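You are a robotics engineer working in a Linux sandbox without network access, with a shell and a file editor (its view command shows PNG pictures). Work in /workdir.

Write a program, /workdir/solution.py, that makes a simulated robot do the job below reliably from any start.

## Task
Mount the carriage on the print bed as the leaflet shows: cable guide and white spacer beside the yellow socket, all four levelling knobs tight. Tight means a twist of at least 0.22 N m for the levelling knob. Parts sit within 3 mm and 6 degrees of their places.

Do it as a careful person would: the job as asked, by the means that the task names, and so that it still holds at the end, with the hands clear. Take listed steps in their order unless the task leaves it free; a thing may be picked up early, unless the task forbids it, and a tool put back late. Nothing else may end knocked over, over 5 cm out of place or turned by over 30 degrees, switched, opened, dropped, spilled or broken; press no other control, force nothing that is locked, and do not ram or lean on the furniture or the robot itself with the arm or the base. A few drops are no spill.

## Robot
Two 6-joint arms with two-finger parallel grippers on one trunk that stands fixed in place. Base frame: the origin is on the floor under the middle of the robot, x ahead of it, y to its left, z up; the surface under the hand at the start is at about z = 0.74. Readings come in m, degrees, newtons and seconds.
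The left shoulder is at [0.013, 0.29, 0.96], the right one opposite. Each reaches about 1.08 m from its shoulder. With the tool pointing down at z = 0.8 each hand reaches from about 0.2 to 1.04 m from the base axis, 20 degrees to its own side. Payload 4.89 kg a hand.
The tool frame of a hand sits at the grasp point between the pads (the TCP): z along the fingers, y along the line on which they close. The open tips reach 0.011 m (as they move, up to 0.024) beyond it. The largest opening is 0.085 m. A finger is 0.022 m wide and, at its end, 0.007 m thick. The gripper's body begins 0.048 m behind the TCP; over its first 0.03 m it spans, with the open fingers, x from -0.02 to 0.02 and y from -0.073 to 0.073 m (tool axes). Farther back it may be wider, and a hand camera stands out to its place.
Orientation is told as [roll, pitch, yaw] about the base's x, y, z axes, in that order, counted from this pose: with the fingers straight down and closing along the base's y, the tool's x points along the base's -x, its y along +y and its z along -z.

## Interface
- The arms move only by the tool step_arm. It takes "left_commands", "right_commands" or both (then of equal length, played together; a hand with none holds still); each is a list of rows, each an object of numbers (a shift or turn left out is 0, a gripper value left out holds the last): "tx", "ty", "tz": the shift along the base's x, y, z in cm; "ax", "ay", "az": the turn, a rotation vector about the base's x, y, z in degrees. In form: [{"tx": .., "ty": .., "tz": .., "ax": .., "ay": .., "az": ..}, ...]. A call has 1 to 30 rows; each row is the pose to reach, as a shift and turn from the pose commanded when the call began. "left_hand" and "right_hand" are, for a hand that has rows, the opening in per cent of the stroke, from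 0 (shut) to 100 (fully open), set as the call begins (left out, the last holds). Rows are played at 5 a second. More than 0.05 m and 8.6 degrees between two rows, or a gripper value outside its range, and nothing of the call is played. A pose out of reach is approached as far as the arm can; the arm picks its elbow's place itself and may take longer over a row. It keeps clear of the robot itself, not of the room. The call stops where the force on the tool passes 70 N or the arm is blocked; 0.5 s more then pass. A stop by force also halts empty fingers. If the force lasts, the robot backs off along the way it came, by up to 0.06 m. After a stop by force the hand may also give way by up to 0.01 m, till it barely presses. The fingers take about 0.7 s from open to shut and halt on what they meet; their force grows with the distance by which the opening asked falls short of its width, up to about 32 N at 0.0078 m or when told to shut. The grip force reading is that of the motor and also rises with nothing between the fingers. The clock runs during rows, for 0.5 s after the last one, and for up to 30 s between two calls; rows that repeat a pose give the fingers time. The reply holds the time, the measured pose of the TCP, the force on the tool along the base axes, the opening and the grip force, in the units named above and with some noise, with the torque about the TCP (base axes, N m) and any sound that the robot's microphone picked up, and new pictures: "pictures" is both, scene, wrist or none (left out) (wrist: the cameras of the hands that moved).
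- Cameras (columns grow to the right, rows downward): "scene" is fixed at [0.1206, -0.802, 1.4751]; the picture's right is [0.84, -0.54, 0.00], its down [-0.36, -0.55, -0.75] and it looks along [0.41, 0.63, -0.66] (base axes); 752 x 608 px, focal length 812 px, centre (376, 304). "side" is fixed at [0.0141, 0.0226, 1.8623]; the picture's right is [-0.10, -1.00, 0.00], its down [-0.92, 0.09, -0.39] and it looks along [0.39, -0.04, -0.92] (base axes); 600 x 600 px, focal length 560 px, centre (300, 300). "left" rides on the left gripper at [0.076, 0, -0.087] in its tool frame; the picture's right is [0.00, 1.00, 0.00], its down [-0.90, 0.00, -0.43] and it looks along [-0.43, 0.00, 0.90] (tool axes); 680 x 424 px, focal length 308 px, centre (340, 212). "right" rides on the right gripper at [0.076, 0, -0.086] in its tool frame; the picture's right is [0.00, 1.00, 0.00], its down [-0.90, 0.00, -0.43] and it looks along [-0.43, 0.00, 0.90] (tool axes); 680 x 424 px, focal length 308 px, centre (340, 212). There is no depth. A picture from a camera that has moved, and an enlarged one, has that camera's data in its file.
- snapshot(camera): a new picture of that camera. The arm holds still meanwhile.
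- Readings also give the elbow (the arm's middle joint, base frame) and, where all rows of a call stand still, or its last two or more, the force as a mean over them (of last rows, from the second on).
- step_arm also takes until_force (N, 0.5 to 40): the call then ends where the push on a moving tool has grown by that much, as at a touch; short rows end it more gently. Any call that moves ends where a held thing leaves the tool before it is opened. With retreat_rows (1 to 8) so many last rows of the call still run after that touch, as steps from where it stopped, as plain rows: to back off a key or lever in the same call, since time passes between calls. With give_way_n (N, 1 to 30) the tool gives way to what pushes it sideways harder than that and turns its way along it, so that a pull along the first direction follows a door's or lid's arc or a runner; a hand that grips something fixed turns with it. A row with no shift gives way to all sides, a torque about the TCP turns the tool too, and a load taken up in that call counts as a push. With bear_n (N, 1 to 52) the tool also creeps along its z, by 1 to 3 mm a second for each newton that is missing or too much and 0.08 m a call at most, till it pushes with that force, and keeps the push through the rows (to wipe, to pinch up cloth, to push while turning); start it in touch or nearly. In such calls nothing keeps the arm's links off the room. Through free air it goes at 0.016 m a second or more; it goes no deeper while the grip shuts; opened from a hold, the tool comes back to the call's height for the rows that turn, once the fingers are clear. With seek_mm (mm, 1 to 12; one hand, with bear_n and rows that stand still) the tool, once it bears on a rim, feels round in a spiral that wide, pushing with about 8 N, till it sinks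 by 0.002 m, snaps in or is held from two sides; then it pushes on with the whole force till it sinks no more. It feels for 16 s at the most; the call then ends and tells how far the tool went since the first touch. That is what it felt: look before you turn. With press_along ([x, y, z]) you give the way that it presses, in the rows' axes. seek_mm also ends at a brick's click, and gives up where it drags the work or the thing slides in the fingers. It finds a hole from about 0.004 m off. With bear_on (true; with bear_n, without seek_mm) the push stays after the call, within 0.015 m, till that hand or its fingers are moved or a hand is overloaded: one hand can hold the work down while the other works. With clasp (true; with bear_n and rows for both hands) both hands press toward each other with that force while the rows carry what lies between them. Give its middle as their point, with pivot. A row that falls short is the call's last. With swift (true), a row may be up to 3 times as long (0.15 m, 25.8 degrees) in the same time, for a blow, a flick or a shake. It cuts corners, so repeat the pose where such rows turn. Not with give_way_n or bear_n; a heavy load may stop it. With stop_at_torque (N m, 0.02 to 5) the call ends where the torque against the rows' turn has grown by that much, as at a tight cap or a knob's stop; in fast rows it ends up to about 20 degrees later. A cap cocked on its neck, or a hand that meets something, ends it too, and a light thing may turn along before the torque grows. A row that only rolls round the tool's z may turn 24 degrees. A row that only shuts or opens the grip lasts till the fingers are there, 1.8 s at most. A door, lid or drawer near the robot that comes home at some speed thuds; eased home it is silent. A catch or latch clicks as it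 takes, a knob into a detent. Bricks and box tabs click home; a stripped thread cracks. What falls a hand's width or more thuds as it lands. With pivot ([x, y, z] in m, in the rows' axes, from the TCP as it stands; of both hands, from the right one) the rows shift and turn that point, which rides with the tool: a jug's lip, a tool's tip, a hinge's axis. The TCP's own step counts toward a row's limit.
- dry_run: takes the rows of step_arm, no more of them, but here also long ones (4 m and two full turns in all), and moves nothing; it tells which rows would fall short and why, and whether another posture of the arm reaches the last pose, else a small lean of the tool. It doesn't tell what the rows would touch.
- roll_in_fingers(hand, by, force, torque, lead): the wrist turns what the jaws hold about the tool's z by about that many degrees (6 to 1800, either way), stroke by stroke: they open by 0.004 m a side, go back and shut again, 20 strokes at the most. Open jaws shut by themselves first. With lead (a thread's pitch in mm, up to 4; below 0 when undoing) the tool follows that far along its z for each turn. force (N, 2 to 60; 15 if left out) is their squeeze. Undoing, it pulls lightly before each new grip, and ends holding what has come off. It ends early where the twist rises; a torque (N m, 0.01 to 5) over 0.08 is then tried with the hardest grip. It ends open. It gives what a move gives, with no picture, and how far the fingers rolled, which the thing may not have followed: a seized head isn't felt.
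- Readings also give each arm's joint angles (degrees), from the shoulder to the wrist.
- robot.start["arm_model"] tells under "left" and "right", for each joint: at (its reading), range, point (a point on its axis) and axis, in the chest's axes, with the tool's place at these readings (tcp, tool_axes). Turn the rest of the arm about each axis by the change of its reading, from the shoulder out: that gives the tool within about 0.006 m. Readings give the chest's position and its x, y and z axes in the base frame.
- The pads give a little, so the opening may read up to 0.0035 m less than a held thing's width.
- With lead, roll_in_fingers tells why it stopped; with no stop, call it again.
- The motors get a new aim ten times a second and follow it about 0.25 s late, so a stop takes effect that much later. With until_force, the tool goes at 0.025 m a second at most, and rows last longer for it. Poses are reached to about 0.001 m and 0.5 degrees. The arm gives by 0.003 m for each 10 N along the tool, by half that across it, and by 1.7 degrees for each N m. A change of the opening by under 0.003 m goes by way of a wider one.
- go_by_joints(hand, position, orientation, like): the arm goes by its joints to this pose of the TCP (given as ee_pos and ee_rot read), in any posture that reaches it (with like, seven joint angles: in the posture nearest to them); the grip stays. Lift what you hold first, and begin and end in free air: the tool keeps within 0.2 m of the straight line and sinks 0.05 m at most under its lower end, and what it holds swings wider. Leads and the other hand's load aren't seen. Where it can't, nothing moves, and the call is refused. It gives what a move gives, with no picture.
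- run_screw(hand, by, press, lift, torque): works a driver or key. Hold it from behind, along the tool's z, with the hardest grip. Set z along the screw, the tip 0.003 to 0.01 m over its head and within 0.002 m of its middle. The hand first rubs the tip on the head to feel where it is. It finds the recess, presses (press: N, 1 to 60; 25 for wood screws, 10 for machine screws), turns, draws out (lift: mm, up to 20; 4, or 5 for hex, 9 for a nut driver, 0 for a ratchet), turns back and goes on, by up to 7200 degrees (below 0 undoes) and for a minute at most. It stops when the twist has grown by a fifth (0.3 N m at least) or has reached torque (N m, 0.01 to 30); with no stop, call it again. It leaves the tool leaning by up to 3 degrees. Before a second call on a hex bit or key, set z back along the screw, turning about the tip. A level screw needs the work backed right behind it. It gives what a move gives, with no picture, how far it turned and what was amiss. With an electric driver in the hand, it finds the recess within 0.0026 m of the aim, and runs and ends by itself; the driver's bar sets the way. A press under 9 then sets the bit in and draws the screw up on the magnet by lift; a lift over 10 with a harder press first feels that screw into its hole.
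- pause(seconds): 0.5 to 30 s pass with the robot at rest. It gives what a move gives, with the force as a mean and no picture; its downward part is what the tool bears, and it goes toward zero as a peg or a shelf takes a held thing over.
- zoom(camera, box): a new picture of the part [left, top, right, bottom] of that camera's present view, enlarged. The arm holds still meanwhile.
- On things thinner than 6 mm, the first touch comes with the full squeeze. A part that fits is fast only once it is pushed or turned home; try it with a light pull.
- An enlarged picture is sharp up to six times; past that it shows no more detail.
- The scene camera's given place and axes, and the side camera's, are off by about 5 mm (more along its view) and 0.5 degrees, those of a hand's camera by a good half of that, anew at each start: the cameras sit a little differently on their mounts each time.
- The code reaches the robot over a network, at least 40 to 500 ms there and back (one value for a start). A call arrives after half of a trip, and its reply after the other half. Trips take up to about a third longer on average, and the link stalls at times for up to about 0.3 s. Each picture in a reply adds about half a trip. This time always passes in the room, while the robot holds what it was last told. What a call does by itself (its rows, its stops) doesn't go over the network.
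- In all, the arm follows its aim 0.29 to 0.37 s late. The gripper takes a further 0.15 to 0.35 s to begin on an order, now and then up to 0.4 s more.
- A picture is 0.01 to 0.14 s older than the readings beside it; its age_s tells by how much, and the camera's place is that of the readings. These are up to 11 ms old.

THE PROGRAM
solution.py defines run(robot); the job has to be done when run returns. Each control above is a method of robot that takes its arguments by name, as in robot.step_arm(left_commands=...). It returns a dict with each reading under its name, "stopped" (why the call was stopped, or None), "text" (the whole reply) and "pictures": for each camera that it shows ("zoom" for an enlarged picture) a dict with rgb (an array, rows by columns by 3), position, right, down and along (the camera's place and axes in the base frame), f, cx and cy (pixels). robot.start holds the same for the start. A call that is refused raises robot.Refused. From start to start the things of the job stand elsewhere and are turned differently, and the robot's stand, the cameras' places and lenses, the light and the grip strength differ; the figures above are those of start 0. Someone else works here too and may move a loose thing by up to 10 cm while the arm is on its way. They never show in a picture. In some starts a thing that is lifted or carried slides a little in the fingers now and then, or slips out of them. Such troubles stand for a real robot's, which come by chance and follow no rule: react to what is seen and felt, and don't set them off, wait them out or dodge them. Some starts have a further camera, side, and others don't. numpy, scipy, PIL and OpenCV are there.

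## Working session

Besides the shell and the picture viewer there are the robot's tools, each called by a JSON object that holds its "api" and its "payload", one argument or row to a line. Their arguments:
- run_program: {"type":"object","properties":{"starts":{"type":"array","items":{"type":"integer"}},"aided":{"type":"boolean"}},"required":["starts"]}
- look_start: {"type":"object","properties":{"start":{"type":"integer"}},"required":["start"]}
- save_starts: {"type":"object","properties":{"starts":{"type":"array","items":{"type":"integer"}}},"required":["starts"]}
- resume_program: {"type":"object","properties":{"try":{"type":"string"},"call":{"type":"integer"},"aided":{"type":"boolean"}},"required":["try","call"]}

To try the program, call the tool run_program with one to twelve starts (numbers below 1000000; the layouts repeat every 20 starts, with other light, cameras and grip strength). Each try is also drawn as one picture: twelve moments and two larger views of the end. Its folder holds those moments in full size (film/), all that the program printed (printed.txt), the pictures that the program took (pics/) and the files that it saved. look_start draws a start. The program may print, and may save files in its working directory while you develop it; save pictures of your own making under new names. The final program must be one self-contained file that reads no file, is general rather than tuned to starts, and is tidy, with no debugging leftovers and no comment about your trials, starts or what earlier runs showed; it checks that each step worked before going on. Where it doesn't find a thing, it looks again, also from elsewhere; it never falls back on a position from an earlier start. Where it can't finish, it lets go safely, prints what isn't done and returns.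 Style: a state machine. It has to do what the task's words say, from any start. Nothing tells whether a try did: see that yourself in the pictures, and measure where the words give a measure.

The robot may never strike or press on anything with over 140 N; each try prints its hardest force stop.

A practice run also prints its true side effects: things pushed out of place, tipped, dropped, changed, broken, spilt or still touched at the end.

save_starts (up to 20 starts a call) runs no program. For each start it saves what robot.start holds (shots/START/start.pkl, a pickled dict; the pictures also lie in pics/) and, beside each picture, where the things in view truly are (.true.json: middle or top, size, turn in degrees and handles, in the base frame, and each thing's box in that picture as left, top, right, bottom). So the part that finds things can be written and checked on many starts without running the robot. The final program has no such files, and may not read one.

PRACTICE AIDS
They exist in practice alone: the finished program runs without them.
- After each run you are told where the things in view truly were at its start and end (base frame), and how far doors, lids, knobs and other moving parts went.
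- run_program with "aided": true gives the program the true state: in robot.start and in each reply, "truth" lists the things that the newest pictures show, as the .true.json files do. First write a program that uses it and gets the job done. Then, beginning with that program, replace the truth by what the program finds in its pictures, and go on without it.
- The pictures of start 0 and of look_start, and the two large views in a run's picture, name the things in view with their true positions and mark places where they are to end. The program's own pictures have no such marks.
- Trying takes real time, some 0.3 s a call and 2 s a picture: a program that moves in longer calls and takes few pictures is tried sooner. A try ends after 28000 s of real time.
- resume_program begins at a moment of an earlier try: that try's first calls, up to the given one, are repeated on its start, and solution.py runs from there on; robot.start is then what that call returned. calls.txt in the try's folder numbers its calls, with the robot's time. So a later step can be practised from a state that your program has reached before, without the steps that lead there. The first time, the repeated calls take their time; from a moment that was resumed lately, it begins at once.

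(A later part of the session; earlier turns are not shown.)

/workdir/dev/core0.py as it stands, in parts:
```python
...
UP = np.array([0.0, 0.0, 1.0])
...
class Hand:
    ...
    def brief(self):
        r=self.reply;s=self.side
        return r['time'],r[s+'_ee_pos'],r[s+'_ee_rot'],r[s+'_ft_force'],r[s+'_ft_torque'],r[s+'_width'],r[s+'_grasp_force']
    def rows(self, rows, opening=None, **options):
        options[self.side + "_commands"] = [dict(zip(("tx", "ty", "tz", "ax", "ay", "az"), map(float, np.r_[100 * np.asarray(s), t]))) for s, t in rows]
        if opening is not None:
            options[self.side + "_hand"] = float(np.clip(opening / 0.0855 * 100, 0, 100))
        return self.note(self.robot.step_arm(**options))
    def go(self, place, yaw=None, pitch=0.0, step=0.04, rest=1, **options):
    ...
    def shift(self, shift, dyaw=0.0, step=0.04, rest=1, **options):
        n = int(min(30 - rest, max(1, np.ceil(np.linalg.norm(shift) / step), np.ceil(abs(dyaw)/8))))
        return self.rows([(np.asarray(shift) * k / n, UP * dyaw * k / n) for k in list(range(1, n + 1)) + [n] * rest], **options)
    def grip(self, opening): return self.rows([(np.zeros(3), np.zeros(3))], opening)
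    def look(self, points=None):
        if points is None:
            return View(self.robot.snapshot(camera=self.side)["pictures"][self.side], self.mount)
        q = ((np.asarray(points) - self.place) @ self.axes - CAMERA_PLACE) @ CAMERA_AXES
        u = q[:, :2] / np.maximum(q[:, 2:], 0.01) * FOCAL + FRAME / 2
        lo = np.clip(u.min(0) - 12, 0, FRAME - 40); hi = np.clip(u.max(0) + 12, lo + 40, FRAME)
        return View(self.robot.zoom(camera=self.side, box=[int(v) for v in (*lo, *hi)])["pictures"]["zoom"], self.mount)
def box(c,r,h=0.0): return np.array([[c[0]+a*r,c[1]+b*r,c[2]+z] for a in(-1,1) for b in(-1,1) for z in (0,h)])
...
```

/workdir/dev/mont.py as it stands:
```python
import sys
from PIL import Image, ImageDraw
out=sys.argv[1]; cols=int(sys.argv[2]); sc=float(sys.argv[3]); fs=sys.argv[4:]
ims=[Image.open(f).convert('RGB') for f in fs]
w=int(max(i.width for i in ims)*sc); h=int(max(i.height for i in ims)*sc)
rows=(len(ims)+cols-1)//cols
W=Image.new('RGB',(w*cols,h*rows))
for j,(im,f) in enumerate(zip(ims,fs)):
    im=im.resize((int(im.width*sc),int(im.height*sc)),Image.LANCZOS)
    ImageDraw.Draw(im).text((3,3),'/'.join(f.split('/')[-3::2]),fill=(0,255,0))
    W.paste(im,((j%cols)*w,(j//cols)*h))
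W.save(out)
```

View /workdir/runs/008_start0/film.png

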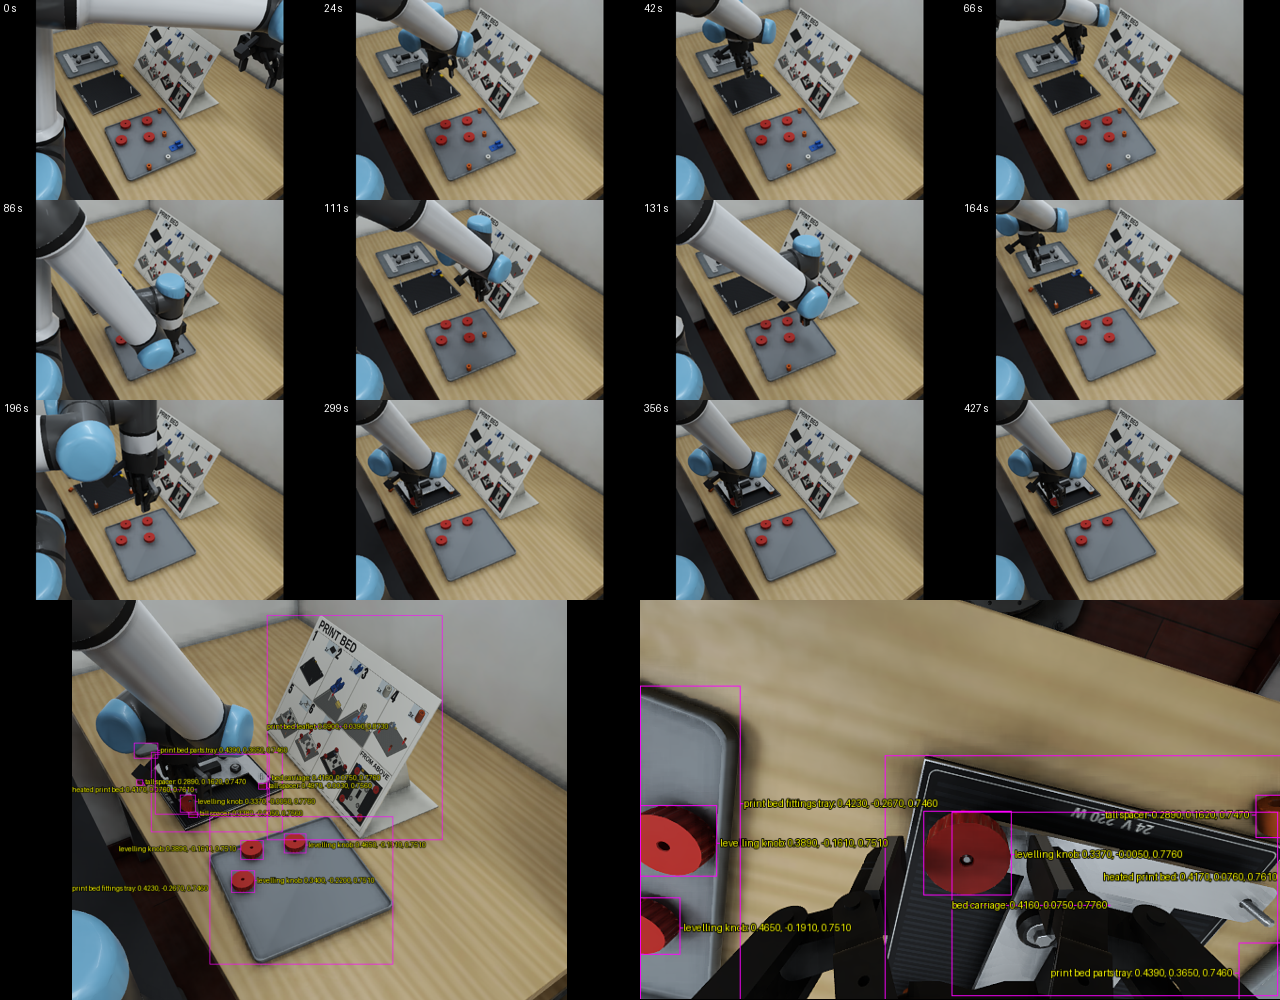

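```bash
cd /workdir; grep -o "'levelling knob', 'centre': \[0.33[0-9], -0.00[^}]*}" runs/008_start0/printed.txt; python dev/mont.py /tmp/m.png 2 1 runs/008_start0/pics/*zoom.png; cat runs/007_start5/printed.txt | sed -n 26,200p | cut -c1-230; ls runs/007_start5/pics/*.png | tail -30
```

```text
'levelling knob', 'centre': [0.338, -0.005, 0.78], 'size': [0.04, 0.04, 0.015], 'yaw': -100.0, 'tilt': 0, 'foot_top_z': [0.772, 0.787]}
'levelling knob', 'centre': [0.338, -0.005, 0.778], 'size': [0.04, 0.04, 0.015], 'yaw': -103.0, 'tilt': 0, 'foot_top_z': [0.771, 0.786]}
'levelling knob', 'centre': [0.337, -0.005, 0.776], 'size': [0.04, 0.04, 0.015], 'yaw': -104.0, 'tilt': 0, 'foot_top_z': [0.769, 0.784]}
'levelling knob', 'centre': [0.337, -0.005, 0.776], 'size': [0.04, 0.04, 0.015], 'yaw': -150.0, 'tilt': 0, 'foot_top_z': [0.769, 0.784]}
down (58.5, [0.6996, -0.3817, 0.7762], [-0.1, -0.4, 0.4], [-0.5, -0.2, 0.0], [0.03, 0.0, -0.01], 0.0361, 0.1)
shut (60.1, [0.6997, -0.3817, 0.7766], [-0.4, -0.1, 0.4], [-0.5, -0.4, 1.3], [0.04, -0.04, -0.04], 0.0238, 23.8)
up (61.4, [0.7003, -0.3814, 0.8352], [-0.5, -0.1, 0.4], [-1.3, -0.8, -0.2], [-0.01, -0.01, 0.02], 0.0238, 23.8)
over [0.7265 0.1099 0.8273] (66.2, [0.7256, 0.1093, 0.8274], [-0.1, 0.1, 9.8], [-0.2, 0.5, -0.6], [-0.02, 0.01, -0.04], 0.0238, 24.0)
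bed [-0.0962  0.213   0.      0.0135] 78 0.09286230491880837
cam tcp [0.726  0.1094 0.8281]
again (68.0, [0.7271, 0.1106, 0.8274], [0.3, 0.4, 9.3], [0.3, 0.8, 0.3], [0.01, -0.02, 0.02], 0.0238, 23.6)
near [0.1991 0.4921 1.6069]
   >> ["stopped in row 15 (right hand): the force on the tool changed by as much as was asked; the commanded pose now lies on the row's line, as far along as the tool got"]
in (72.8, [0.7267, 0.111, 0.7795], [-0.1, 0.0, 9.3], [-1.6, -0.9, 0.0], [-0.01, 0.05, 0.03], 0.0238, 24.2) foot -0.0005930992658078615
open (74.2, [0.7268, 0.111, 0.7795], [-0.1, -0.1, 9.3], [0.0, 0.3, -0.5], [0.0, -0.02, 0.0], 0.0291, 0.0)
down (83.3, [0.6385, -0.3526, 0.7723], [0.0, -0.3, 0.2], [0.7, 1.1, -0.5], [0.02, 0.02, -0.02], 0.028, 0.1)
shut (84.8, [0.6385, -0.3526, 0.7723], [0.0, -0.3, 0.2], [0.3, -0.4, -0.7], [0.02, 0.0, 0.0], 0.0154, 24.3)
up (86.1, [0.6393, -0.3528, 0.8316], [0.0, -0.3, 0.2], [-0.4, 0.8, 0.1], [-0.03, -0.02, -0.01], 0.0154, 23.9)
over [0.7002 0.1061 0.823 ] (90.8, [0.7005, 0.1058, 0.8217], [0.1, 0.2, 9.3], [0.8, 0.8, -0.8], [-0.01, 0.02, 0.04], 0.0154, 23.9)
bed [ 0.2178 -0.0086  0.     -0.0234] 88 0.08204725092833987
cam tcp [0.7011 0.1058 0.8224]
again (92.5, [0.6997, 0.1063, 0.8238], [-0.3, -0.1, 9.8], [0.3, 1.2, -0.1], [0.01, 0.03, 0.0], 0.0154, 23.4)
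near [ 0.3365 -0.575   0.8587]
   >> ["stopped in row 4 (right hand): the force on the tool changed by as much as was asked; the commanded pose now lies on the row's line, as far along as the tool got"]
in (94.9, [0.7004, 0.1054, 0.8103], [0.1, 0.2, 9.3], [-1.2, 0.0, 1.1], [0.0, 0.03, 0.0], 0.0154, 23.8) foot 0.03145868038139599
open (96.3, [0.7003, 0.1054, 0.8103], [0.1, 0.2, 9.3], [0.5, -0.7, 0.2], [0.03, -0.01, 0.01], 0.0238, 0.1)
down (104.7, [0.6872, -0.1471, 0.7688], [-0.2, 0.1, -0.2], [-0.4, 0.3, 0.2], [-0.01, -0.02, 0.0], 0.0276, 0.0)
shut (106.2, [0.6878, -0.1478, 0.7689], [0.2, -0.2, -0.2], [-0.5, 0.2, -0.1], [-0.04, 0.04, 0.03], 0.0158, 23.6)
up (107.5, [0.6872, -0.1471, 0.829], [0.2, -0.2, -0.2], [-0.1, -0.5, -0.3], [-0.01, 0.0, 0.0], 0.0158, 23.3)
over [ 0.7272 -0.0538  0.8236] (110.4, [0.727, -0.0554, 0.8233], [0.1, -0.2, 9.3], [-0.6, -0.8, -0.6], [-0.01, 0.02, 0.02], 0.0158, 23.2)
bed [-0.2698 -0.0712  0.     -0.0161] 78 0.062118192088705476
cam tcp [ 0.7274 -0.0555  0.8234]
again (112.1, [0.7277, -0.0534, 0.823], [-0.2, 0.2, 9.3], [0.1, -0.9, -0.6], [0.01, -0.01, 0.03], 0.0158, 24.1)
near [-0.1846 -0.2413  2.4543]
   >> ["stopped in row 4 (right hand): the force on the tool changed by as much as was asked; the commanded pose now lies on the row's line, as far along as the tool got"]
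in (114.6, [0.7274, -0.0537, 0.8111], [0.0, -0.3, 9.8], [0.0, 0.3, 1.2], [-0.02, -0.01, -0.02], 0.0158, 23.4) foot 0.034654293482758725
open (115.9, [0.728, -0.0527, 0.811], [0.0, -0.3, 9.8], [-0.2, 0.0, 0.2], [-0.05, -0.02, -0.02], 0.0239, 0.4)
down (124.1, [0.6976, -0.2914, 0.7728], [0.0, 0.1, 0.2], [1.2, -0.7, 0.0], [-0.01, -0.01, -0.03], 0.0281, 0.1)
shut (125.4, [0.6976, -0.2914, 0.7728], [0.0, 0.1, 0.2], [0.5, -0.2, 0.8], [0.0, -0.03, 0.0], 0.016, 24.0)
up (126.7, [0.6982, -0.2909, 0.8322], [0.0, 0.1, 0.2], [0.1, 0.6, -0.1], [0.02, -0.01, 0.02], 0.016, 23.2)
over [ 0.5687 -0.078   0.8235] (130.3, [0.5694, -0.0778, 0.8249], [0.5, -0.1, 9.7], [0.0, 0.3, -0.9], [-0.03, 0.01, 0.0], 0.016, 24.3)
bed [-0.05    0.005   0.     -0.0203] 130 0.02643488290243462
cam tcp [ 0.5698 -0.0776  0.8253]
again (132.1, [0.5686, -0.0783, 0.8239], [-0.2, 0.0, 9.7], [-0.3, -0.3, -0.8], [0.03, -0.01, 0.01], 0.016, 23.4)
near [-0.8505  0.6678  0.3616]
   >> ["stopped in row 3 (right hand): the force on the tool changed by as much as was asked; the commanded pose now lies on the row's line, as far along as the tool got"]
in (134.3, [0.568, -0.0775, 0.8108], [-0.2, 0.0, 9.7], [-0.3, -0.4, 0.2], [-0.01, 0.03, -0.01], 0.016, 23.7) foot 0.03446164144378494
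open (135.6, [0.5686, -0.0767, 0.811], [-0.2, 0.0, 9.2], [0.3, -0.3, -0.6], [0.02, -0.01, 0.01], 0.0239, 0.1)
down (144.2, [0.5673, -0.4055, 0.772], [-0.1, 0.0, -0.2], [-0.7, -0.1, -0.2], [-0.01, -0.03, 0.02], 0.028, 0.1)
shut (145.5, [0.5674, -0.4055, 0.772], [-0.1, 0.0, -0.2], [0.0, -1.0, 0.4], [0.02, 0.04, 0.02], 0.0153, 23.7)
up (146.8, [0.5672, -0.4054, 0.8332], [0.2, 0.0, -0.2], [-0.5, -0.6, -0.2], [0.0, -0.01, 0.0], 0.0153, 23.9)
over [0.5414 0.0777 0.8227] (151.7, [0.5411, 0.0773, 0.8227], [0.3, 0.1, 9.2], [-0.3, -0.6, 0.7], [-0.01, 0.02, 0.01], 0.0153, 23.4)
bed [ 0.1137 -0.2146  0.     -0.0322] 112 0.07218297103142213
cam tcp [0.5418 0.0775 0.8232]
again (153.5, [0.5418, 0.0781, 0.8226], [-0.2, -0.2, 9.7], [-0.9, -0.5, -0.1], [0.01, -0.01, -0.04], 0.0153, 23.5)
near [-0.3315 -0.1648  2.2558]
   >> ["stopped in row 3 (right hand): the force on the tool changed by as much as was asked; the commanded pose now lies on the row's line, as far along as the tool got"]
in (155.9, [0.541, 0.0777, 0.8105], [-0.1, -0.2, 9.7], [-0.2, -0.5, 1.2], [0.01, -0.01, -0.01], 0.0147, 23.7) foot 0.03495581825211702
open (157.2, [0.5419, 0.0784, 0.8105], [-0.4, 0.2, 9.2], [0.1, 0.3, -0.2], [-0.01, 0.0, 0.0], 0.024, 0.0)
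bed [ 0.0794 -0.2765  0.     -0.0515] 183 0.07885780710770511
calib [634.4405  13.549  747.6221] -80.48665129783525 [ 1.0571 -1.3917  0.5698] [ 0.0852  0.2598 -0.1472] 0.07636166253124285 [190, 197, 177, 198, 115, 176, 108]
down (195.9, [0.6298, 0.313, 0.7765], [0.1, 0.0, -3.4], [-0.2, 0.8, 0.4], [-0.02, 0.02, 0.01], 0.0312, 0.1)
shut (197.4, [0.6299, 0.313, 0.7766], [0.1, -0.1, -3.4], [-0.4, 1.1, 1.6], [-0.02, 0.27, -0.01], 0.0198, 23.5)
up (198.7, [0.629, 0.3126, 0.8371], [0.1, 0.0, -3.4], [-0.9, -0.2, -3.1], [-0.01, -0.02, 0.0], 0.0198, 23.5)
over [0.6342 0.0134 0.8274] (204.2, [0.6342, 0.0128, 0.8304], [0.0, 0.1, 9.5], [0.0, 0.4, 3.1], [0.04, -0.04, -0.03], 0.0198, 23.7)
numpy/_core/fromnumeric.py:3860: RuntimeWarning: Mean of empty slice.
  return _methods._mean(a, axis=axis, dtype=dtype,
numpy/_core/_methods.py:144: RuntimeWarning: invalid value encountered in scalar divide
  ret = ret.dtype.type(ret / rcount)
bed [-298.8964  -49.9915    0.       -0.0034] 0 nan
cam tcp [0.6342 0.013  0.8301]
again (205.9, [0.6343, 0.0138, 0.8296], [-0.1, 0.0, 9.4], [-1.1, 1.0, 7.8], [0.07, 0.0, -0.09], 0.0198, 23.6)
near [ 0.8529 -0.4182  9.6786]
   >> ["stopped in row 3 (left hand): the force on the tool changed by as much as was asked; the commanded pose now lies on the row's line, as far along as the tool got"]
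in (208.2, [0.6337, 0.0137, 0.824], [-0.1, -0.2, 9.4], [-1.2, 0.3, -0.1], [0.07, 0.07, 0.0], 0.0198, 23.5) foot 0.02577861674156734
open (209.8, [0.6331, 0.0133, 0.8241], [-0.1, -0.2, 9.4], [-0.7, -0.2, -0.4], [-0.01, 0.0, -0.01], 0.0296, 0.1)
bed [-3.1994 -0.869   0.      0.0282] 96 0.1316764443159309
down (226.7, [0.6181, -0.3038, 0.7685], [0.0, 0.1, 0.0], [-0.1, 0.1, -0.3], [0.01, 0.01, -0.03], 0.0522, 0.0)
shut (228.7, [0.6185, -0.3041, 0.7687], [-0.1, -0.2, 0.0], [0.2, 0.2, 2.8], [0.04, 0.03, 0.02], 0.0399, 23.9)
up (230.0, [0.6179, -0.3044, 0.8278], [-0.2, -0.1, 0.0], [0.2, -0.4, -0.2], [0.04, 0.0, 0.01], 0.0399, 23.7)
over [ 0.5662 -0.0777  0.8195] (233.5, [0.5668, -0.0784, 0.8192], [-0.1, 0.1, 0.0], [-0.1, 0.3, -0.4], [0.03, 0.0, 0.01], 0.0399, 23.4)
bed [ 3.6125  0.6924  0.     -0.0264] 130 0.15519150037419316
cam tcp [ 0.5674 -0.0784  0.8194]
again (235.2, [0.5662, -0.0776, 0.8192], [-0.1, 0.1, 0.0], [-0.5, -0.1, -0.5], [0.01, -0.01, -0.04], 0.0399, 23.7)
near [-0.0521 -0.2396  3.6724]
   >> ["stopped in row 2 (right hand): the force on the tool changed by as much as was asked; the commanded pose now lies on the row's line, as far along as the tool got"]
in (237.4, [0.5661, -0.0778, 0.8112], [0.2, -0.2, 0.0], [1.0, -0.1, 0.2], [-0.01, 0.05, 0.0], 0.0399, 24.0) foot 0.016872362082514747
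runs/007_start5/pics/122_right.png
runs/007_start5/pics/123_zoom.png
runs/007_start5/pics/130_zoom.png
runs/007_start5/pics/132_zoom.png
runs/007_start5/pics/134_zoom.png
runs/007_start5/pics/141_right.png
runs/007_start5/pics/142_zoom.png
runs/007_start5/pics/149_zoom.png
runs/007_start5/pics/151_right.png
runs/007_start5/pics/156_zoom.png
runs/007_start5/pics/158_zoom.png
runs/007_start5/pics/161_zoom.png
runs/007_start5/pics/163_zoom.png
runs/007_start5/pics/165_zoom.png
runs/007_start5/pics/168_zoom.png
runs/007_start5/pics/170_zoom.png
runs/007_start5/pics/172_zoom.png
runs/007_start5/pics/174_zoom.png
runs/007_start5/pics/179_left.png
runs/007_start5/pics/181_left.png
runs/007_start5/pics/184_left.png
runs/007_start5/pics/185_zoom.png
runs/007_start5/pics/190_left.png
runs/007_start5/pics/193_left.png
runs/007_start5/pics/197_right.png
runs/007_start5/pics/199_zoom.png
runs/007_start5/pics/201_zoom.png
runs/007_start5/pics/208_right.png
runs/007_start5/pics/209_zoom.png
runs/007_start5/pics/213_zoom.png
```

View /tmp/m.png

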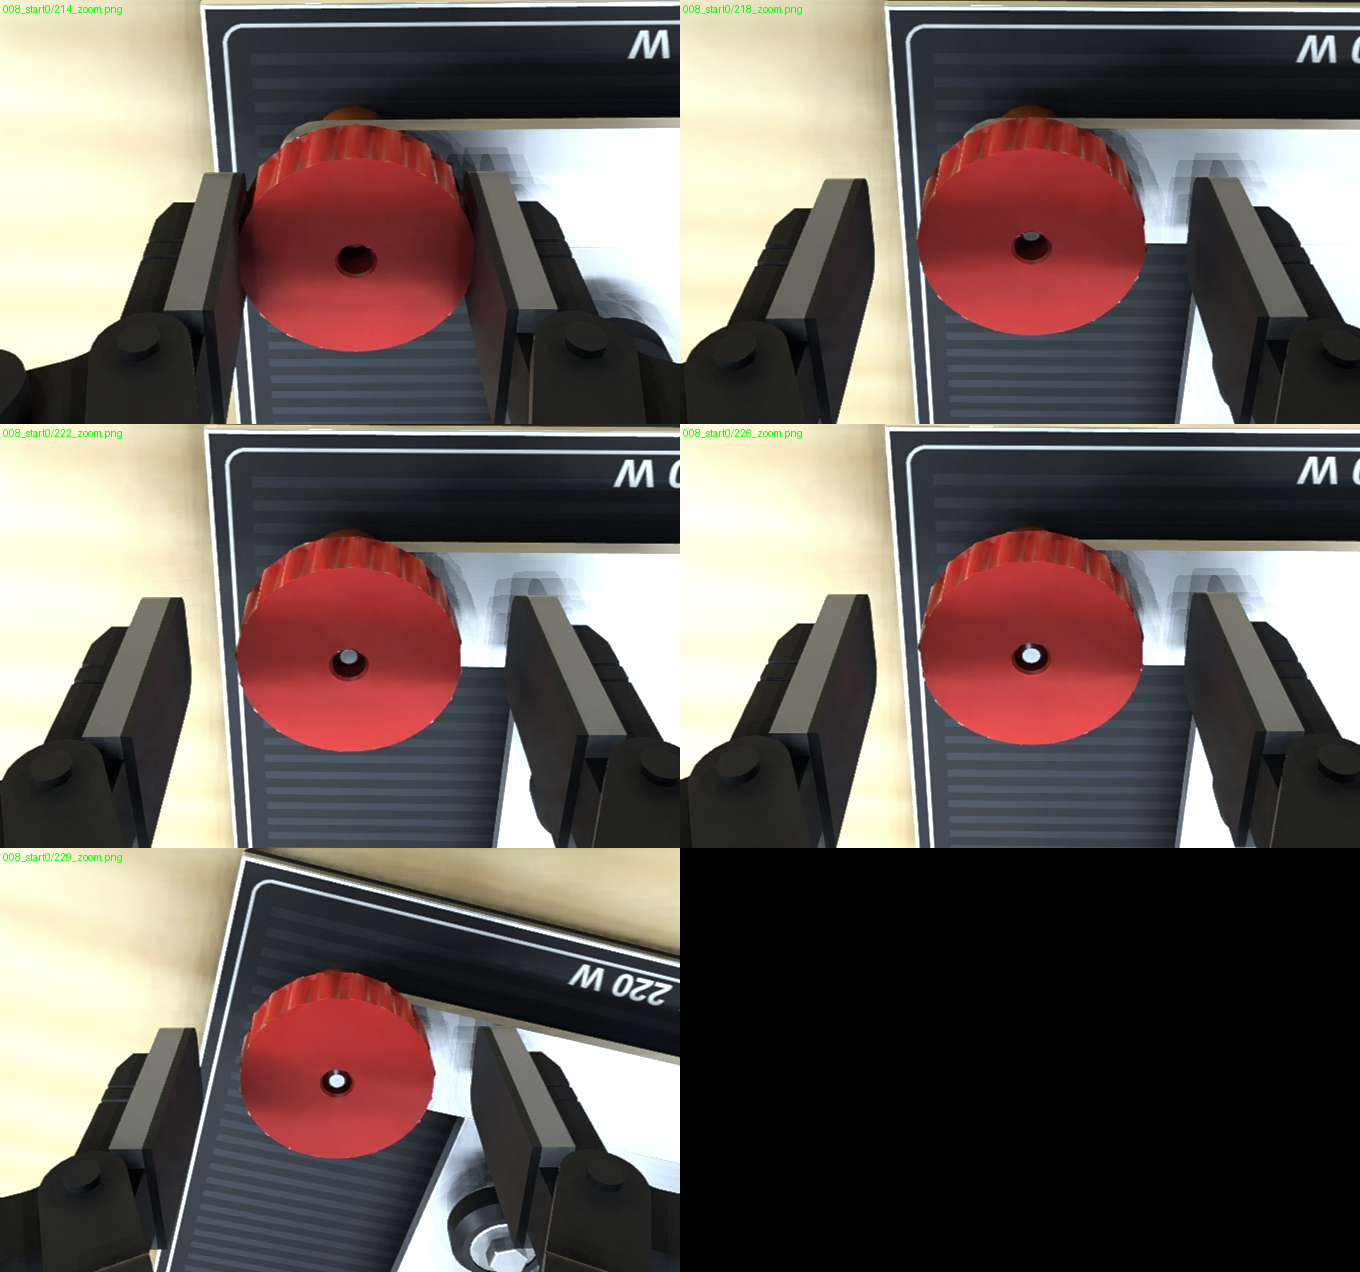

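```bash
cd /workdir; P=runs/007_start5/pics; Q=runs/007_start0/pics; python dev/mont.py /tmp/m.png 2 1 $P/174_zoom.png $P/179_left.png $P/181_left.png $P/184_left.png $P/190_left.png $P/193_left.png; ls $Q/*left.png; cat runs/007_start5/calls.txt | sed -n 150,170p
```

```text
runs/007_start0/pics/000_left.png
runs/007_start0/pics/179_left.png
runs/007_start0/pics/181_left.png
runs/007_start0/pics/184_left.png
runs/007_start0/pics/190_left.png
runs/007_start0/pics/193_left.png
150 198.7 s step_arm
151 198.8 s snapshot
152 201.4 s step_arm
153 201.5 s snapshot
154 202.9 s step_arm
155 204.2 s step_arm
156 204.3 s snapshot
157 204.5 s zoom
158 205.9 s step_arm
159 207.0 s step_arm
160 208.2 s step_arm
161 208.3 s snapshot
162 209.8 s step_arm
163 211.8 s step_arm
164 211.9 s snapshot
165 215.6 s step_arm
166 219.3 s step_arm
167 219.4 s snapshot
168 222.5 s step_arm
169 222.6 s zoom
170 224.4 s step_arm
```

View /tmp/m.png

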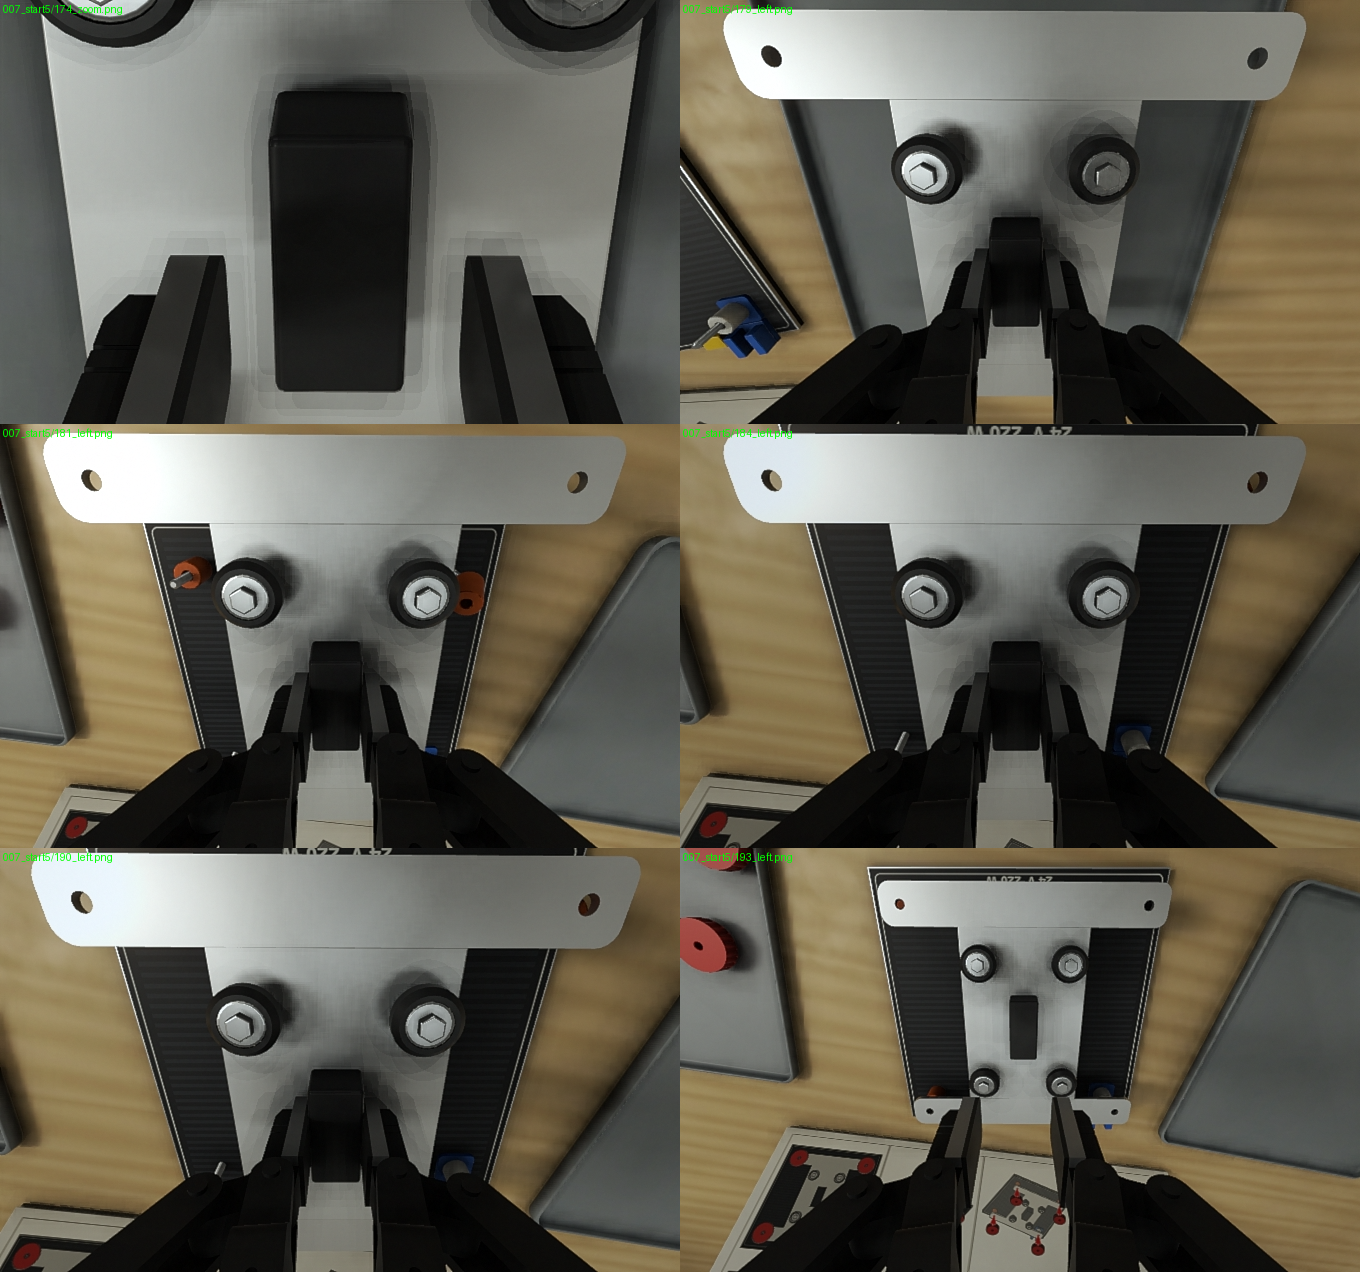

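```bash
cd /workdir; grep -n -E " (116|117|118|119|120|121)\.[0-9] s" runs/007_start0/calls.txt; cat dev/core0.py > solution.py; cat >> solution.py <<'EOF'
np.set_printoptions(precision=4,suppress=True,linewidth=200)
def run(robot):
    R=Hand(robot,'right')
    print(R.brief())
    z=np.zeros(3)
    home=np.array([0.4988,-0.0018,0.8277-0.0095])
    def m1(): R.shift([0,0,-0.036],step=0.003,until_force=15)
    def m2(): R.shift([0,0,-0.036],step=0.003,until_force=12,give_way_n=1)
    def m3(): R.rows([(z,z)]*10,bear_n=8,seek_mm=3)
    def m4(): R.rows([(z,z)]*20,bear_n=8,give_way_n=1)
    for off in ((0.0008,0),(0,-0.0015),(-0.002,0.0015)):
        for name,m in (('until15',m1),('give',m2),('seek',m3),('bear+give',m4)):
            aim=home+[*off,0]
            R.go(aim+[0,0,0.006],0.6); R.go(aim,0.6); p=R.place.copy(); t=R.reply['time']
            try: m()
            except robot.Refused as e: print('refused',e)
            print(name,'start off',(p-home)*1e3,'end',(R.place-home)*1e3,'dt %.1f'%(R.reply['time']-t),R.brief()[2:6])
            R.shift([0,0,home[2]+0.008-R.place[2]],step=0.01)
            v=R.look(box(home-[0,0,0.03],0.02,0.018))
            print([t['centre']+[t['yaw'],t['tilt']] for t in robot.snapshot(camera='right').get('truth',[]) if 'spacer' in t['name'] or 'heated' in t['name']])
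EOF
```

```text
83:83 116.8 s step_arm
84:84 116.9 s snapshot
85:85 117.1 s zoom
86:86 118.5 s step_arm
87:87 119.7 s step_arm
88:88 121.0 s step_arm
```

{"api": "resume_program", "payload": {
  "try": "007_start0",
  "call": 86,
  "aided": true
}}

```text
start 0: the program ran to its end; ended at 211 s after 72 calls; force stops 0; side effects: bed spacer1 is still touched; picture: runs/009_start0/film.png
truly, at the start (base frame, m): heated print bed middle [0.417, 0.076, 0.761], turned -89.0 degrees; cable guide middle [0.487, -0.343, 0.751], turned -97.0 degrees; short spacer middle [0.436, -0.369, 0.751], turned -72.0 degrees; tall spacer middle [0.535, -0.167, 0.753], turned -80.0 degrees; tall spacer middle [0.483, -0.278, 0.753], turned -42.0 degrees; tall spacer middle [0.364, -0.367, 0.753], turned 87.0 degrees; bed carriage middle [0.439, 0.365, 0.755], turned -93.0 degrees; levelling knob middle [0.389, -0.159, 0.751], turned -21.0 degrees; levelling knob middle [0.341, -0.219, 0.751], turned -60.0 degrees; levelling knob middle [0.465, -0.188, 0.751], turned 70.0 degrees; levelling knob middle [0.429, -0.261, 0.751], turned -97.0 degrees; print bed leaflet middle [0.69, -0.039, 0.873], turned -94.0 degrees; print bed fittings tray middle [0.424, -0.265, 0.746], turned -97.0 degrees; print bed parts tray middle [0.439, 0.365, 0.746], turned -93.0 degrees
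truly, at the end (base frame, m): heated print bed middle [0.418, 0.075, 0.761], turned -90.0 degrees; cable guide middle [0.508, 0.156, 0.754], turned -89.0 degrees; short spacer middle [0.497, 0.156, 0.757], turned -67.0 degrees; tall spacer middle [0.495, -0.001, 0.8], turned -69.0 degrees; tall spacer middle [0.482, -0.281, 0.753], turned -43.0 degrees; tall spacer middle [0.362, -0.368, 0.753], turned 86.0 degrees; bed carriage middle [0.439, 0.365, 0.755], turned -93.0 degrees; levelling knob middle [0.389, -0.161, 0.751], turned -22.0 degrees; levelling knob middle [0.34, -0.221, 0.751], turned -61.0 degrees; levelling knob middle [0.465, -0.191, 0.751], turned 70.0 degrees; levelling knob middle [0.428, -0.263, 0.751], turned -97.0 degrees; print bed leaflet middle [0.69, -0.039, 0.873], turned -94.0 degrees; print bed fittings tray middle [0.423, -0.267, 0.746], turned -97.0 degrees; print bed parts tray middle [0.439, 0.365, 0.746], turned -93.0 degrees
the first touch: [0.0014, -0.0009, -0.0359]', 'stopped in row 10 (right hand): it sank and bears again, or is held from two sides; the commanded pose is now the measured one']
seek start off [-0.5 -1.9  0.2] end [  0.5  -2.8 -39.7] dt 6.5 ([0.1, 0.2, 0.5], [0.6, -0.5, 1.0], [-0.01, 0.0, 0.02], 0.0152)
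[[0.418, 0.075, 0.761, -90.0, 0], [0.497, 0.156, 0.757, -67.0, 0], [0.498, -0.005, 0.804, -70.0, 0], [0.482, -0.281, 0.753, -43.0, 0], [0.362, -0.368, 0.753, 86.0, 0]]
bear+give start off [-0.1 -1.4  0.7] end [  0.4  -2.4 -12. ] dt 4.7 ([-0.1, -0.3, 0.6], [0.1, -0.6, 0.1], [0.0, 0.0, 0.0], 0.0152)
[[0.418, 0.075, 0.761, -90.0, 0], [0.497, 0.156, 0.757, -67.0, 0], [0.498, -0.004, 0.804, -70.0, 0], [0.482, -0.281, 0.753, -43.0, 0], [0.362, -0.368, 0.753, 86.0, 0]]
   >> ["stopped in row 5 (right hand): the force on the tool changed by as much as was asked; the commanded pose now lies on the row's line, as far along as the tool got"]
until15 start off [-2.6  1.1  0.4] end [-2.3  1.5 -3.8] dt 1.7 ([0.1, 0.2, 0.5], [-0.2, 0.1, 0.7], [0.0, 0.03, -0.01], 0.0152)
[[0.418, 0.075, 0.761, -90.0, 0], [0.497, 0.156, 0.757, -67.0, 0], [0.496, 0.0, 0.804, -70.0, 0], [0.482, -0.281, 0.753, -43.0, 0], [0.362, -0.368, 0.753, 86.0, 0]]
   >> ["stopped in row 5 (right hand): the force on the tool changed by as much as was asked; the commanded pose now lies on the row's line, as far along as the tool got"]
give start off [-1.6  0.8  0.2] end [-1.5  0.9 -3.8] dt 1.4 ([-0.1, -0.1, 0.5], [-0.7, 0.2, 1.1], [0.0, 0.0, 0.0], 0.0152)
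[[0.418, 0.075, 0.761, -90.0, 0], [0.497, 0.156, 0.757, -67.0, 0], [0.496, -0.001, 0.804, -70.0, 0], [0.482, -0.281, 0.753, -43.0, 0], [0.362, -0.368, 0.753, 86.0, 0]]
   >> ['the right tool went since the first touch: [-0.004, 0.0026, -0.0073]', 'stopped in row 10 (right hand): it sank and bears again, or is held from two sides; the commanded pose is now the measured one']
seek start off [-1.7  2.5  0.7] end [ -5.5   5.  -11.1] dt 7.8 ([-0.4, 0.0, 0.5], [-0.5, 0.3, 0.6], [-0.02, 0.04, 0.04], 0.0149)
[[0.418, 0.075, 0.761, -90.0, 0], [0.497, 0.156, 0.757, -67.0, 0], [0.492, 0.003, 0.804, -70.0, 1], [0.482, -0.281, 0.753, -43.0, 0], [0.362, -0.368, 0.753, 86.0, 0]]
bear+give start off [-2.1  0.8 -0.1] end [-2.2  1.2 -3.7] dt 4.7 ([0.0, 0.0, 1.0], [1.7, -0.2, 5.8], [-0.03, -0.06, -0.01], 0.0149)
[[0.418, 0.075, 0.761, -90.0, 0], [0.497, 0.156, 0.757, -67.0, 0], [0.495, -0.001, 0.8, -69.0, 0], [0.482, -0.281, 0.753, -43.0, 0], [0.362, -0.368, 0.753, 86.0, 0]]
```

```bash
cd /workdir; grep -v "^\[\[" runs/009_start0/printed.txt | cut -c1-260;  grep "^\[\[" runs/009_start0/printed.txt | cut -c1-110; python dev/mont.py /tmp/m.png 4 0.5 runs/009_start0/pics/*zoom.png
```

```text
(116.1, [0.4989, -0.0023, 0.828], [0.1, 0.3, 0.2], [0.6, 0.8, -0.2], [-0.02, -0.01, 0.01], 0.0152, 31.8)
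   >> ["stopped in row 5 (right hand): the force on the tool changed by as much as was asked; the commanded pose now lies on the row's line, as far along as the tool got"]
until15 start off [1.3 0.  0. ] end [ 2.1  0.  -3.7] dt 1.7 ([0.1, 0.2, 0.7], [0.5, -0.2, 0.3], [-0.01, 0.0, -0.01], 0.0152)
   >> ["stopped in row 5 (right hand): the force on the tool changed by as much as was asked; the commanded pose now lies on the row's line, as far along as the tool got"]
give start off [ 0.8 -0.3 -0.2] end [ 0.6 -0.5 -4.7] dt 1.5 ([0.4, -0.1, 0.3], [-1.4, -1.1, -0.7], [-0.02, 0.02, 0.03], 0.0152)
   >> ['the right tool went since the first touch: [-0.0004, -0.0034, -0.0001]', 'stopped in row 10 (right hand): it sank and bears again, or is held from two sides; the commanded pose is now the measured one']
seek start off [ 0.7 -0.1  0.4] end [  0.2  -3.8 -39.6] dt 10.0 ([0.3, -0.2, 0.4], [-3.1, -4.6, 1.0], [-0.15, 0.09, 0.03], 0.0152)
bear+give start off [0.4 0.9 0.9] end [ 0.8  1.1 -3.8] dt 4.7 ([-0.1, 0.1, 0.9], [-0.3, 0.7, 7.2], [0.05, 0.05, 0.0], 0.0152)
   >> ["stopped in row 5 (right hand): the force on the tool changed by as much as was asked; the commanded pose now lies on the row's line, as far along as the tool got"]
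until15 start off [ 0.6 -0.8 -0.4] end [ 0.4 -1.  -3.7] dt 1.7 ([0.2, -0.1, 0.4], [0.1, -0.1, 0.7], [0.04, 0.03, 0.02], 0.0152)
   >> ["stopped in row 5 (right hand): the force on the tool changed by as much as was asked; the commanded pose now lies on the row's line, as far along as the tool got"]
give start off [-0.1 -1.4  0.2] end [ 0.2 -1.1 -3.7] dt 1.4 ([0.0, 0.4, 0.6], [-0.1, -0.4, 0.8], [-0.03, -0.03, 0.03], 0.0152)
   >> ['the right tool went since the first touch: [0.0014, -0.0009, -0.0359]', 'stopped in row 10 (right hand): it sank and bears again, or is held from two sides; the commanded pose is now the measured one']
seek start off [-0.5 -1.9  0.2] end [  0.5  -2.8 -39.7] dt 6.5 ([0.1, 0.2, 0.5], [0.6, -0.5, 1.0], [-0.01, 0.0, 0.02], 0.0152)
bear+give start off [-0.1 -1.4  0.7] end [  0.4  -2.4 -12. ] dt 4.7 ([-0.1, -0.3, 0.6], [0.1, -0.6, 0.1], [0.0, 0.0, 0.0], 0.0152)
   >> ["stopped in row 5 (right hand): the force on the tool changed by as much as was asked; the commanded pose now lies on the row's line, as far along as the tool got"]
until15 start off [-2.6  1.1  0.4] end [-2.3  1.5 -3.8] dt 1.7 ([0.1, 0.2, 0.5], [-0.2, 0.1, 0.7], [0.0, 0.03, -0.01], 0.0152)
   >> ["stopped in row 5 (right hand): the force on the tool changed by as much as was asked; the commanded pose now lies on the row's line, as far along as the tool got"]
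give start off [-1.6  0.8  0.2] end [-1.5  0.9 -3.8] dt 1.4 ([-0.1, -0.1, 0.5], [-0.7, 0.2, 1.1], [0.0, 0.0, 0.0], 0.0152)
   >> ['the right tool went since the first touch: [-0.004, 0.0026, -0.0073]', 'stopped in row 10 (right hand): it sank and bears again, or is held from two sides; the commanded pose is now the measured one']
seek start off [-1.7  2.5  0.7] end [ -5.5   5.  -11.1] dt 7.8 ([-0.4, 0.0, 0.5], [-0.5, 0.3, 0.6], [-0.02, 0.04, 0.04], 0.0149)
bear+give start off [-2.1  0.8 -0.1] end [-2.2  1.2 -3.7] dt 4.7 ([0.0, 0.0, 1.0], [1.7, -0.2, 5.8], [-0.03, -0.06, -0.01], 0.0149)
[[0.417, 0.076, 0.761, -89.0, 0], [0.496, 0.158, 0.757, -68.0, 0], [0.498, -0.003, 0.803, -71.0, 0], [0.482, -
[[0.417, 0.076, 0.761, -89.0, 0], [0.496, 0.158, 0.757, -68.0, 0], [0.499, -0.002, 0.804, -71.0, 0], [0.482, -
[[0.418, 0.075, 0.761, -90.0, 0], [0.497, 0.156, 0.757, -67.0, 0], [0.499, -0.004, 0.804, -70.0, 1], [0.482, -
[[0.418, 0.075, 0.761, -90.0, 0], [0.497, 0.156, 0.757, -67.0, 0], [0.497, -0.001, 0.8, -70.0, 0], [0.482, -0.
[[0.418, 0.075, 0.761, -90.0, 0], [0.497, 0.156, 0.757, -67.0, 0], [0.498, -0.003, 0.804, -70.0, 0], [0.482, -
[[0.418, 0.075, 0.761, -90.0, 0], [0.497, 0.156, 0.757, -67.0, 0], [0.498, -0.003, 0.803, -70.0, 0], [0.482, -
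[[0.418, 0.075, 0.761, -90.0, 0], [0.497, 0.156, 0.757, -67.0, 0], [0.498, -0.005, 0.804, -70.0, 0], [0.482, -
[[0.418, 0.075, 0.761, -90.0, 0], [0.497, 0.156, 0.757, -67.0, 0], [0.498, -0.004, 0.804, -70.0, 0], [0.482, -
[[0.418, 0.075, 0.761, -90.0, 0], [0.497, 0.156, 0.757, -67.0, 0], [0.496, 0.0, 0.804, -70.0, 0], [0.482, -0.2
[[0.418, 0.075, 0.761, -90.0, 0], [0.497, 0.156, 0.757, -67.0, 0], [0.496, -0.001, 0.804, -70.0, 0], [0.482, -
[[0.418, 0.075, 0.761, -90.0, 0], [0.497, 0.156, 0.757, -67.0, 0], [0.492, 0.003, 0.804, -70.0, 1], [0.482, -0
[[0.418, 0.075, 0.761, -90.0, 0], [0.497, 0.156, 0.757, -67.0, 0], [0.495, -0.001, 0.8, -69.0, 0], [0.482, -0.
```

View /tmp/m.png

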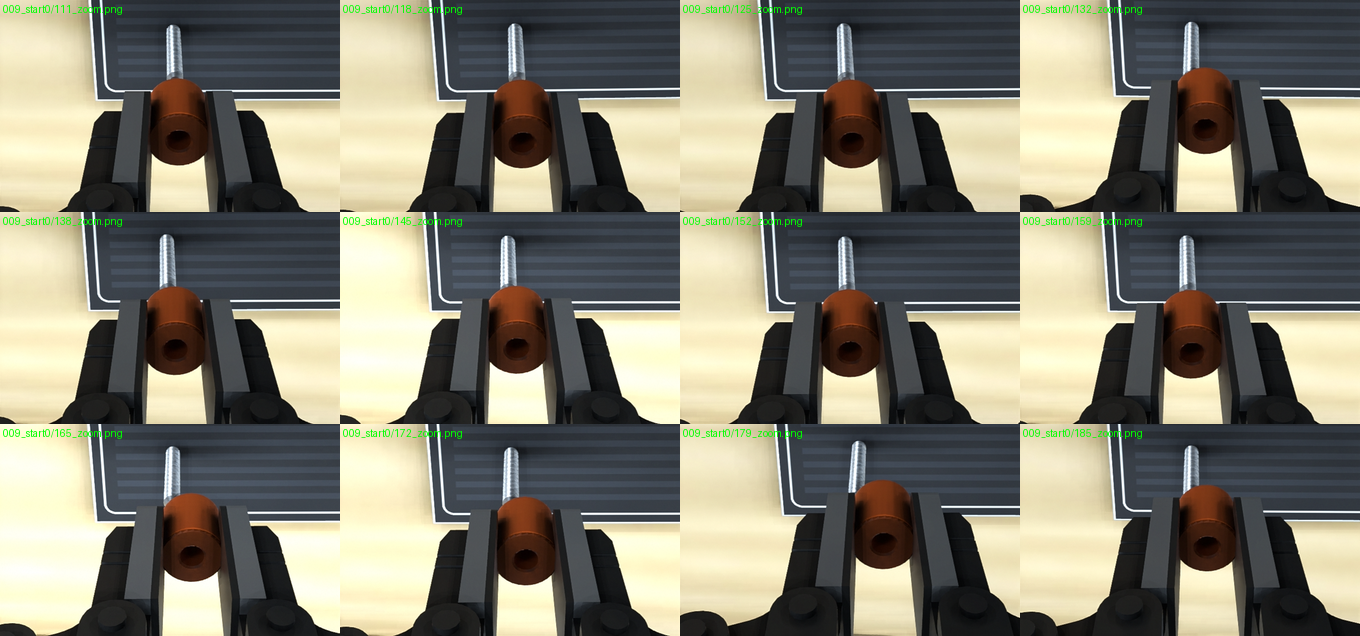

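```bash
cd /workdir; cat dev/core0.py > solution.py; cat >> solution.py <<'EOF'
np.set_printoptions(precision=4,suppress=True,linewidth=200)
def run(robot):
    R=Hand(robot,'right')
    print(R.brief())
    z=np.zeros(3)
    def tr():
        print('    truth',[t['centre']+[t['yaw'],t['tilt']] for t in robot.snapshot(camera='right').get('truth',[]) if ('knob' in t['name'] and t['centre'][2]>0.765) or 'heated' in t['name']])
    def roll(a,opening,wait=5,dz=0,per=24,**o):
        n=int(np.ceil(abs(a)/per))
        y=R.yaw
        R.rows([(z,z)]*wait+[(UP*dz*k/n,UP*a*k/n) for k in range(1,n+1)],opening,**o)
    roll(120,0.05)
    for k in range(11):
        roll(-239,0.035,dz=-0.00053,stop_at_torque=0.1); print(k,'fwd',R.brief())
        if R.reply['stopped']: break
        roll(239,0.05); print(k,'back',R.brief())
        if k%3==0: tr()
    tr()
    y=R.reply['right_ee_rot'][2]
    roll(100-y,0.05); print('back',R.brief())
    R.grip(0); print('shut',R.brief())
    for k in range(26):
        R.rows([(z,UP*-3),(z,UP*-6),(z,UP*-6),(z,UP*-6)]); print(k,R.brief())
        if k%4==3: tr()
EOF
```

```text
(no output)
```

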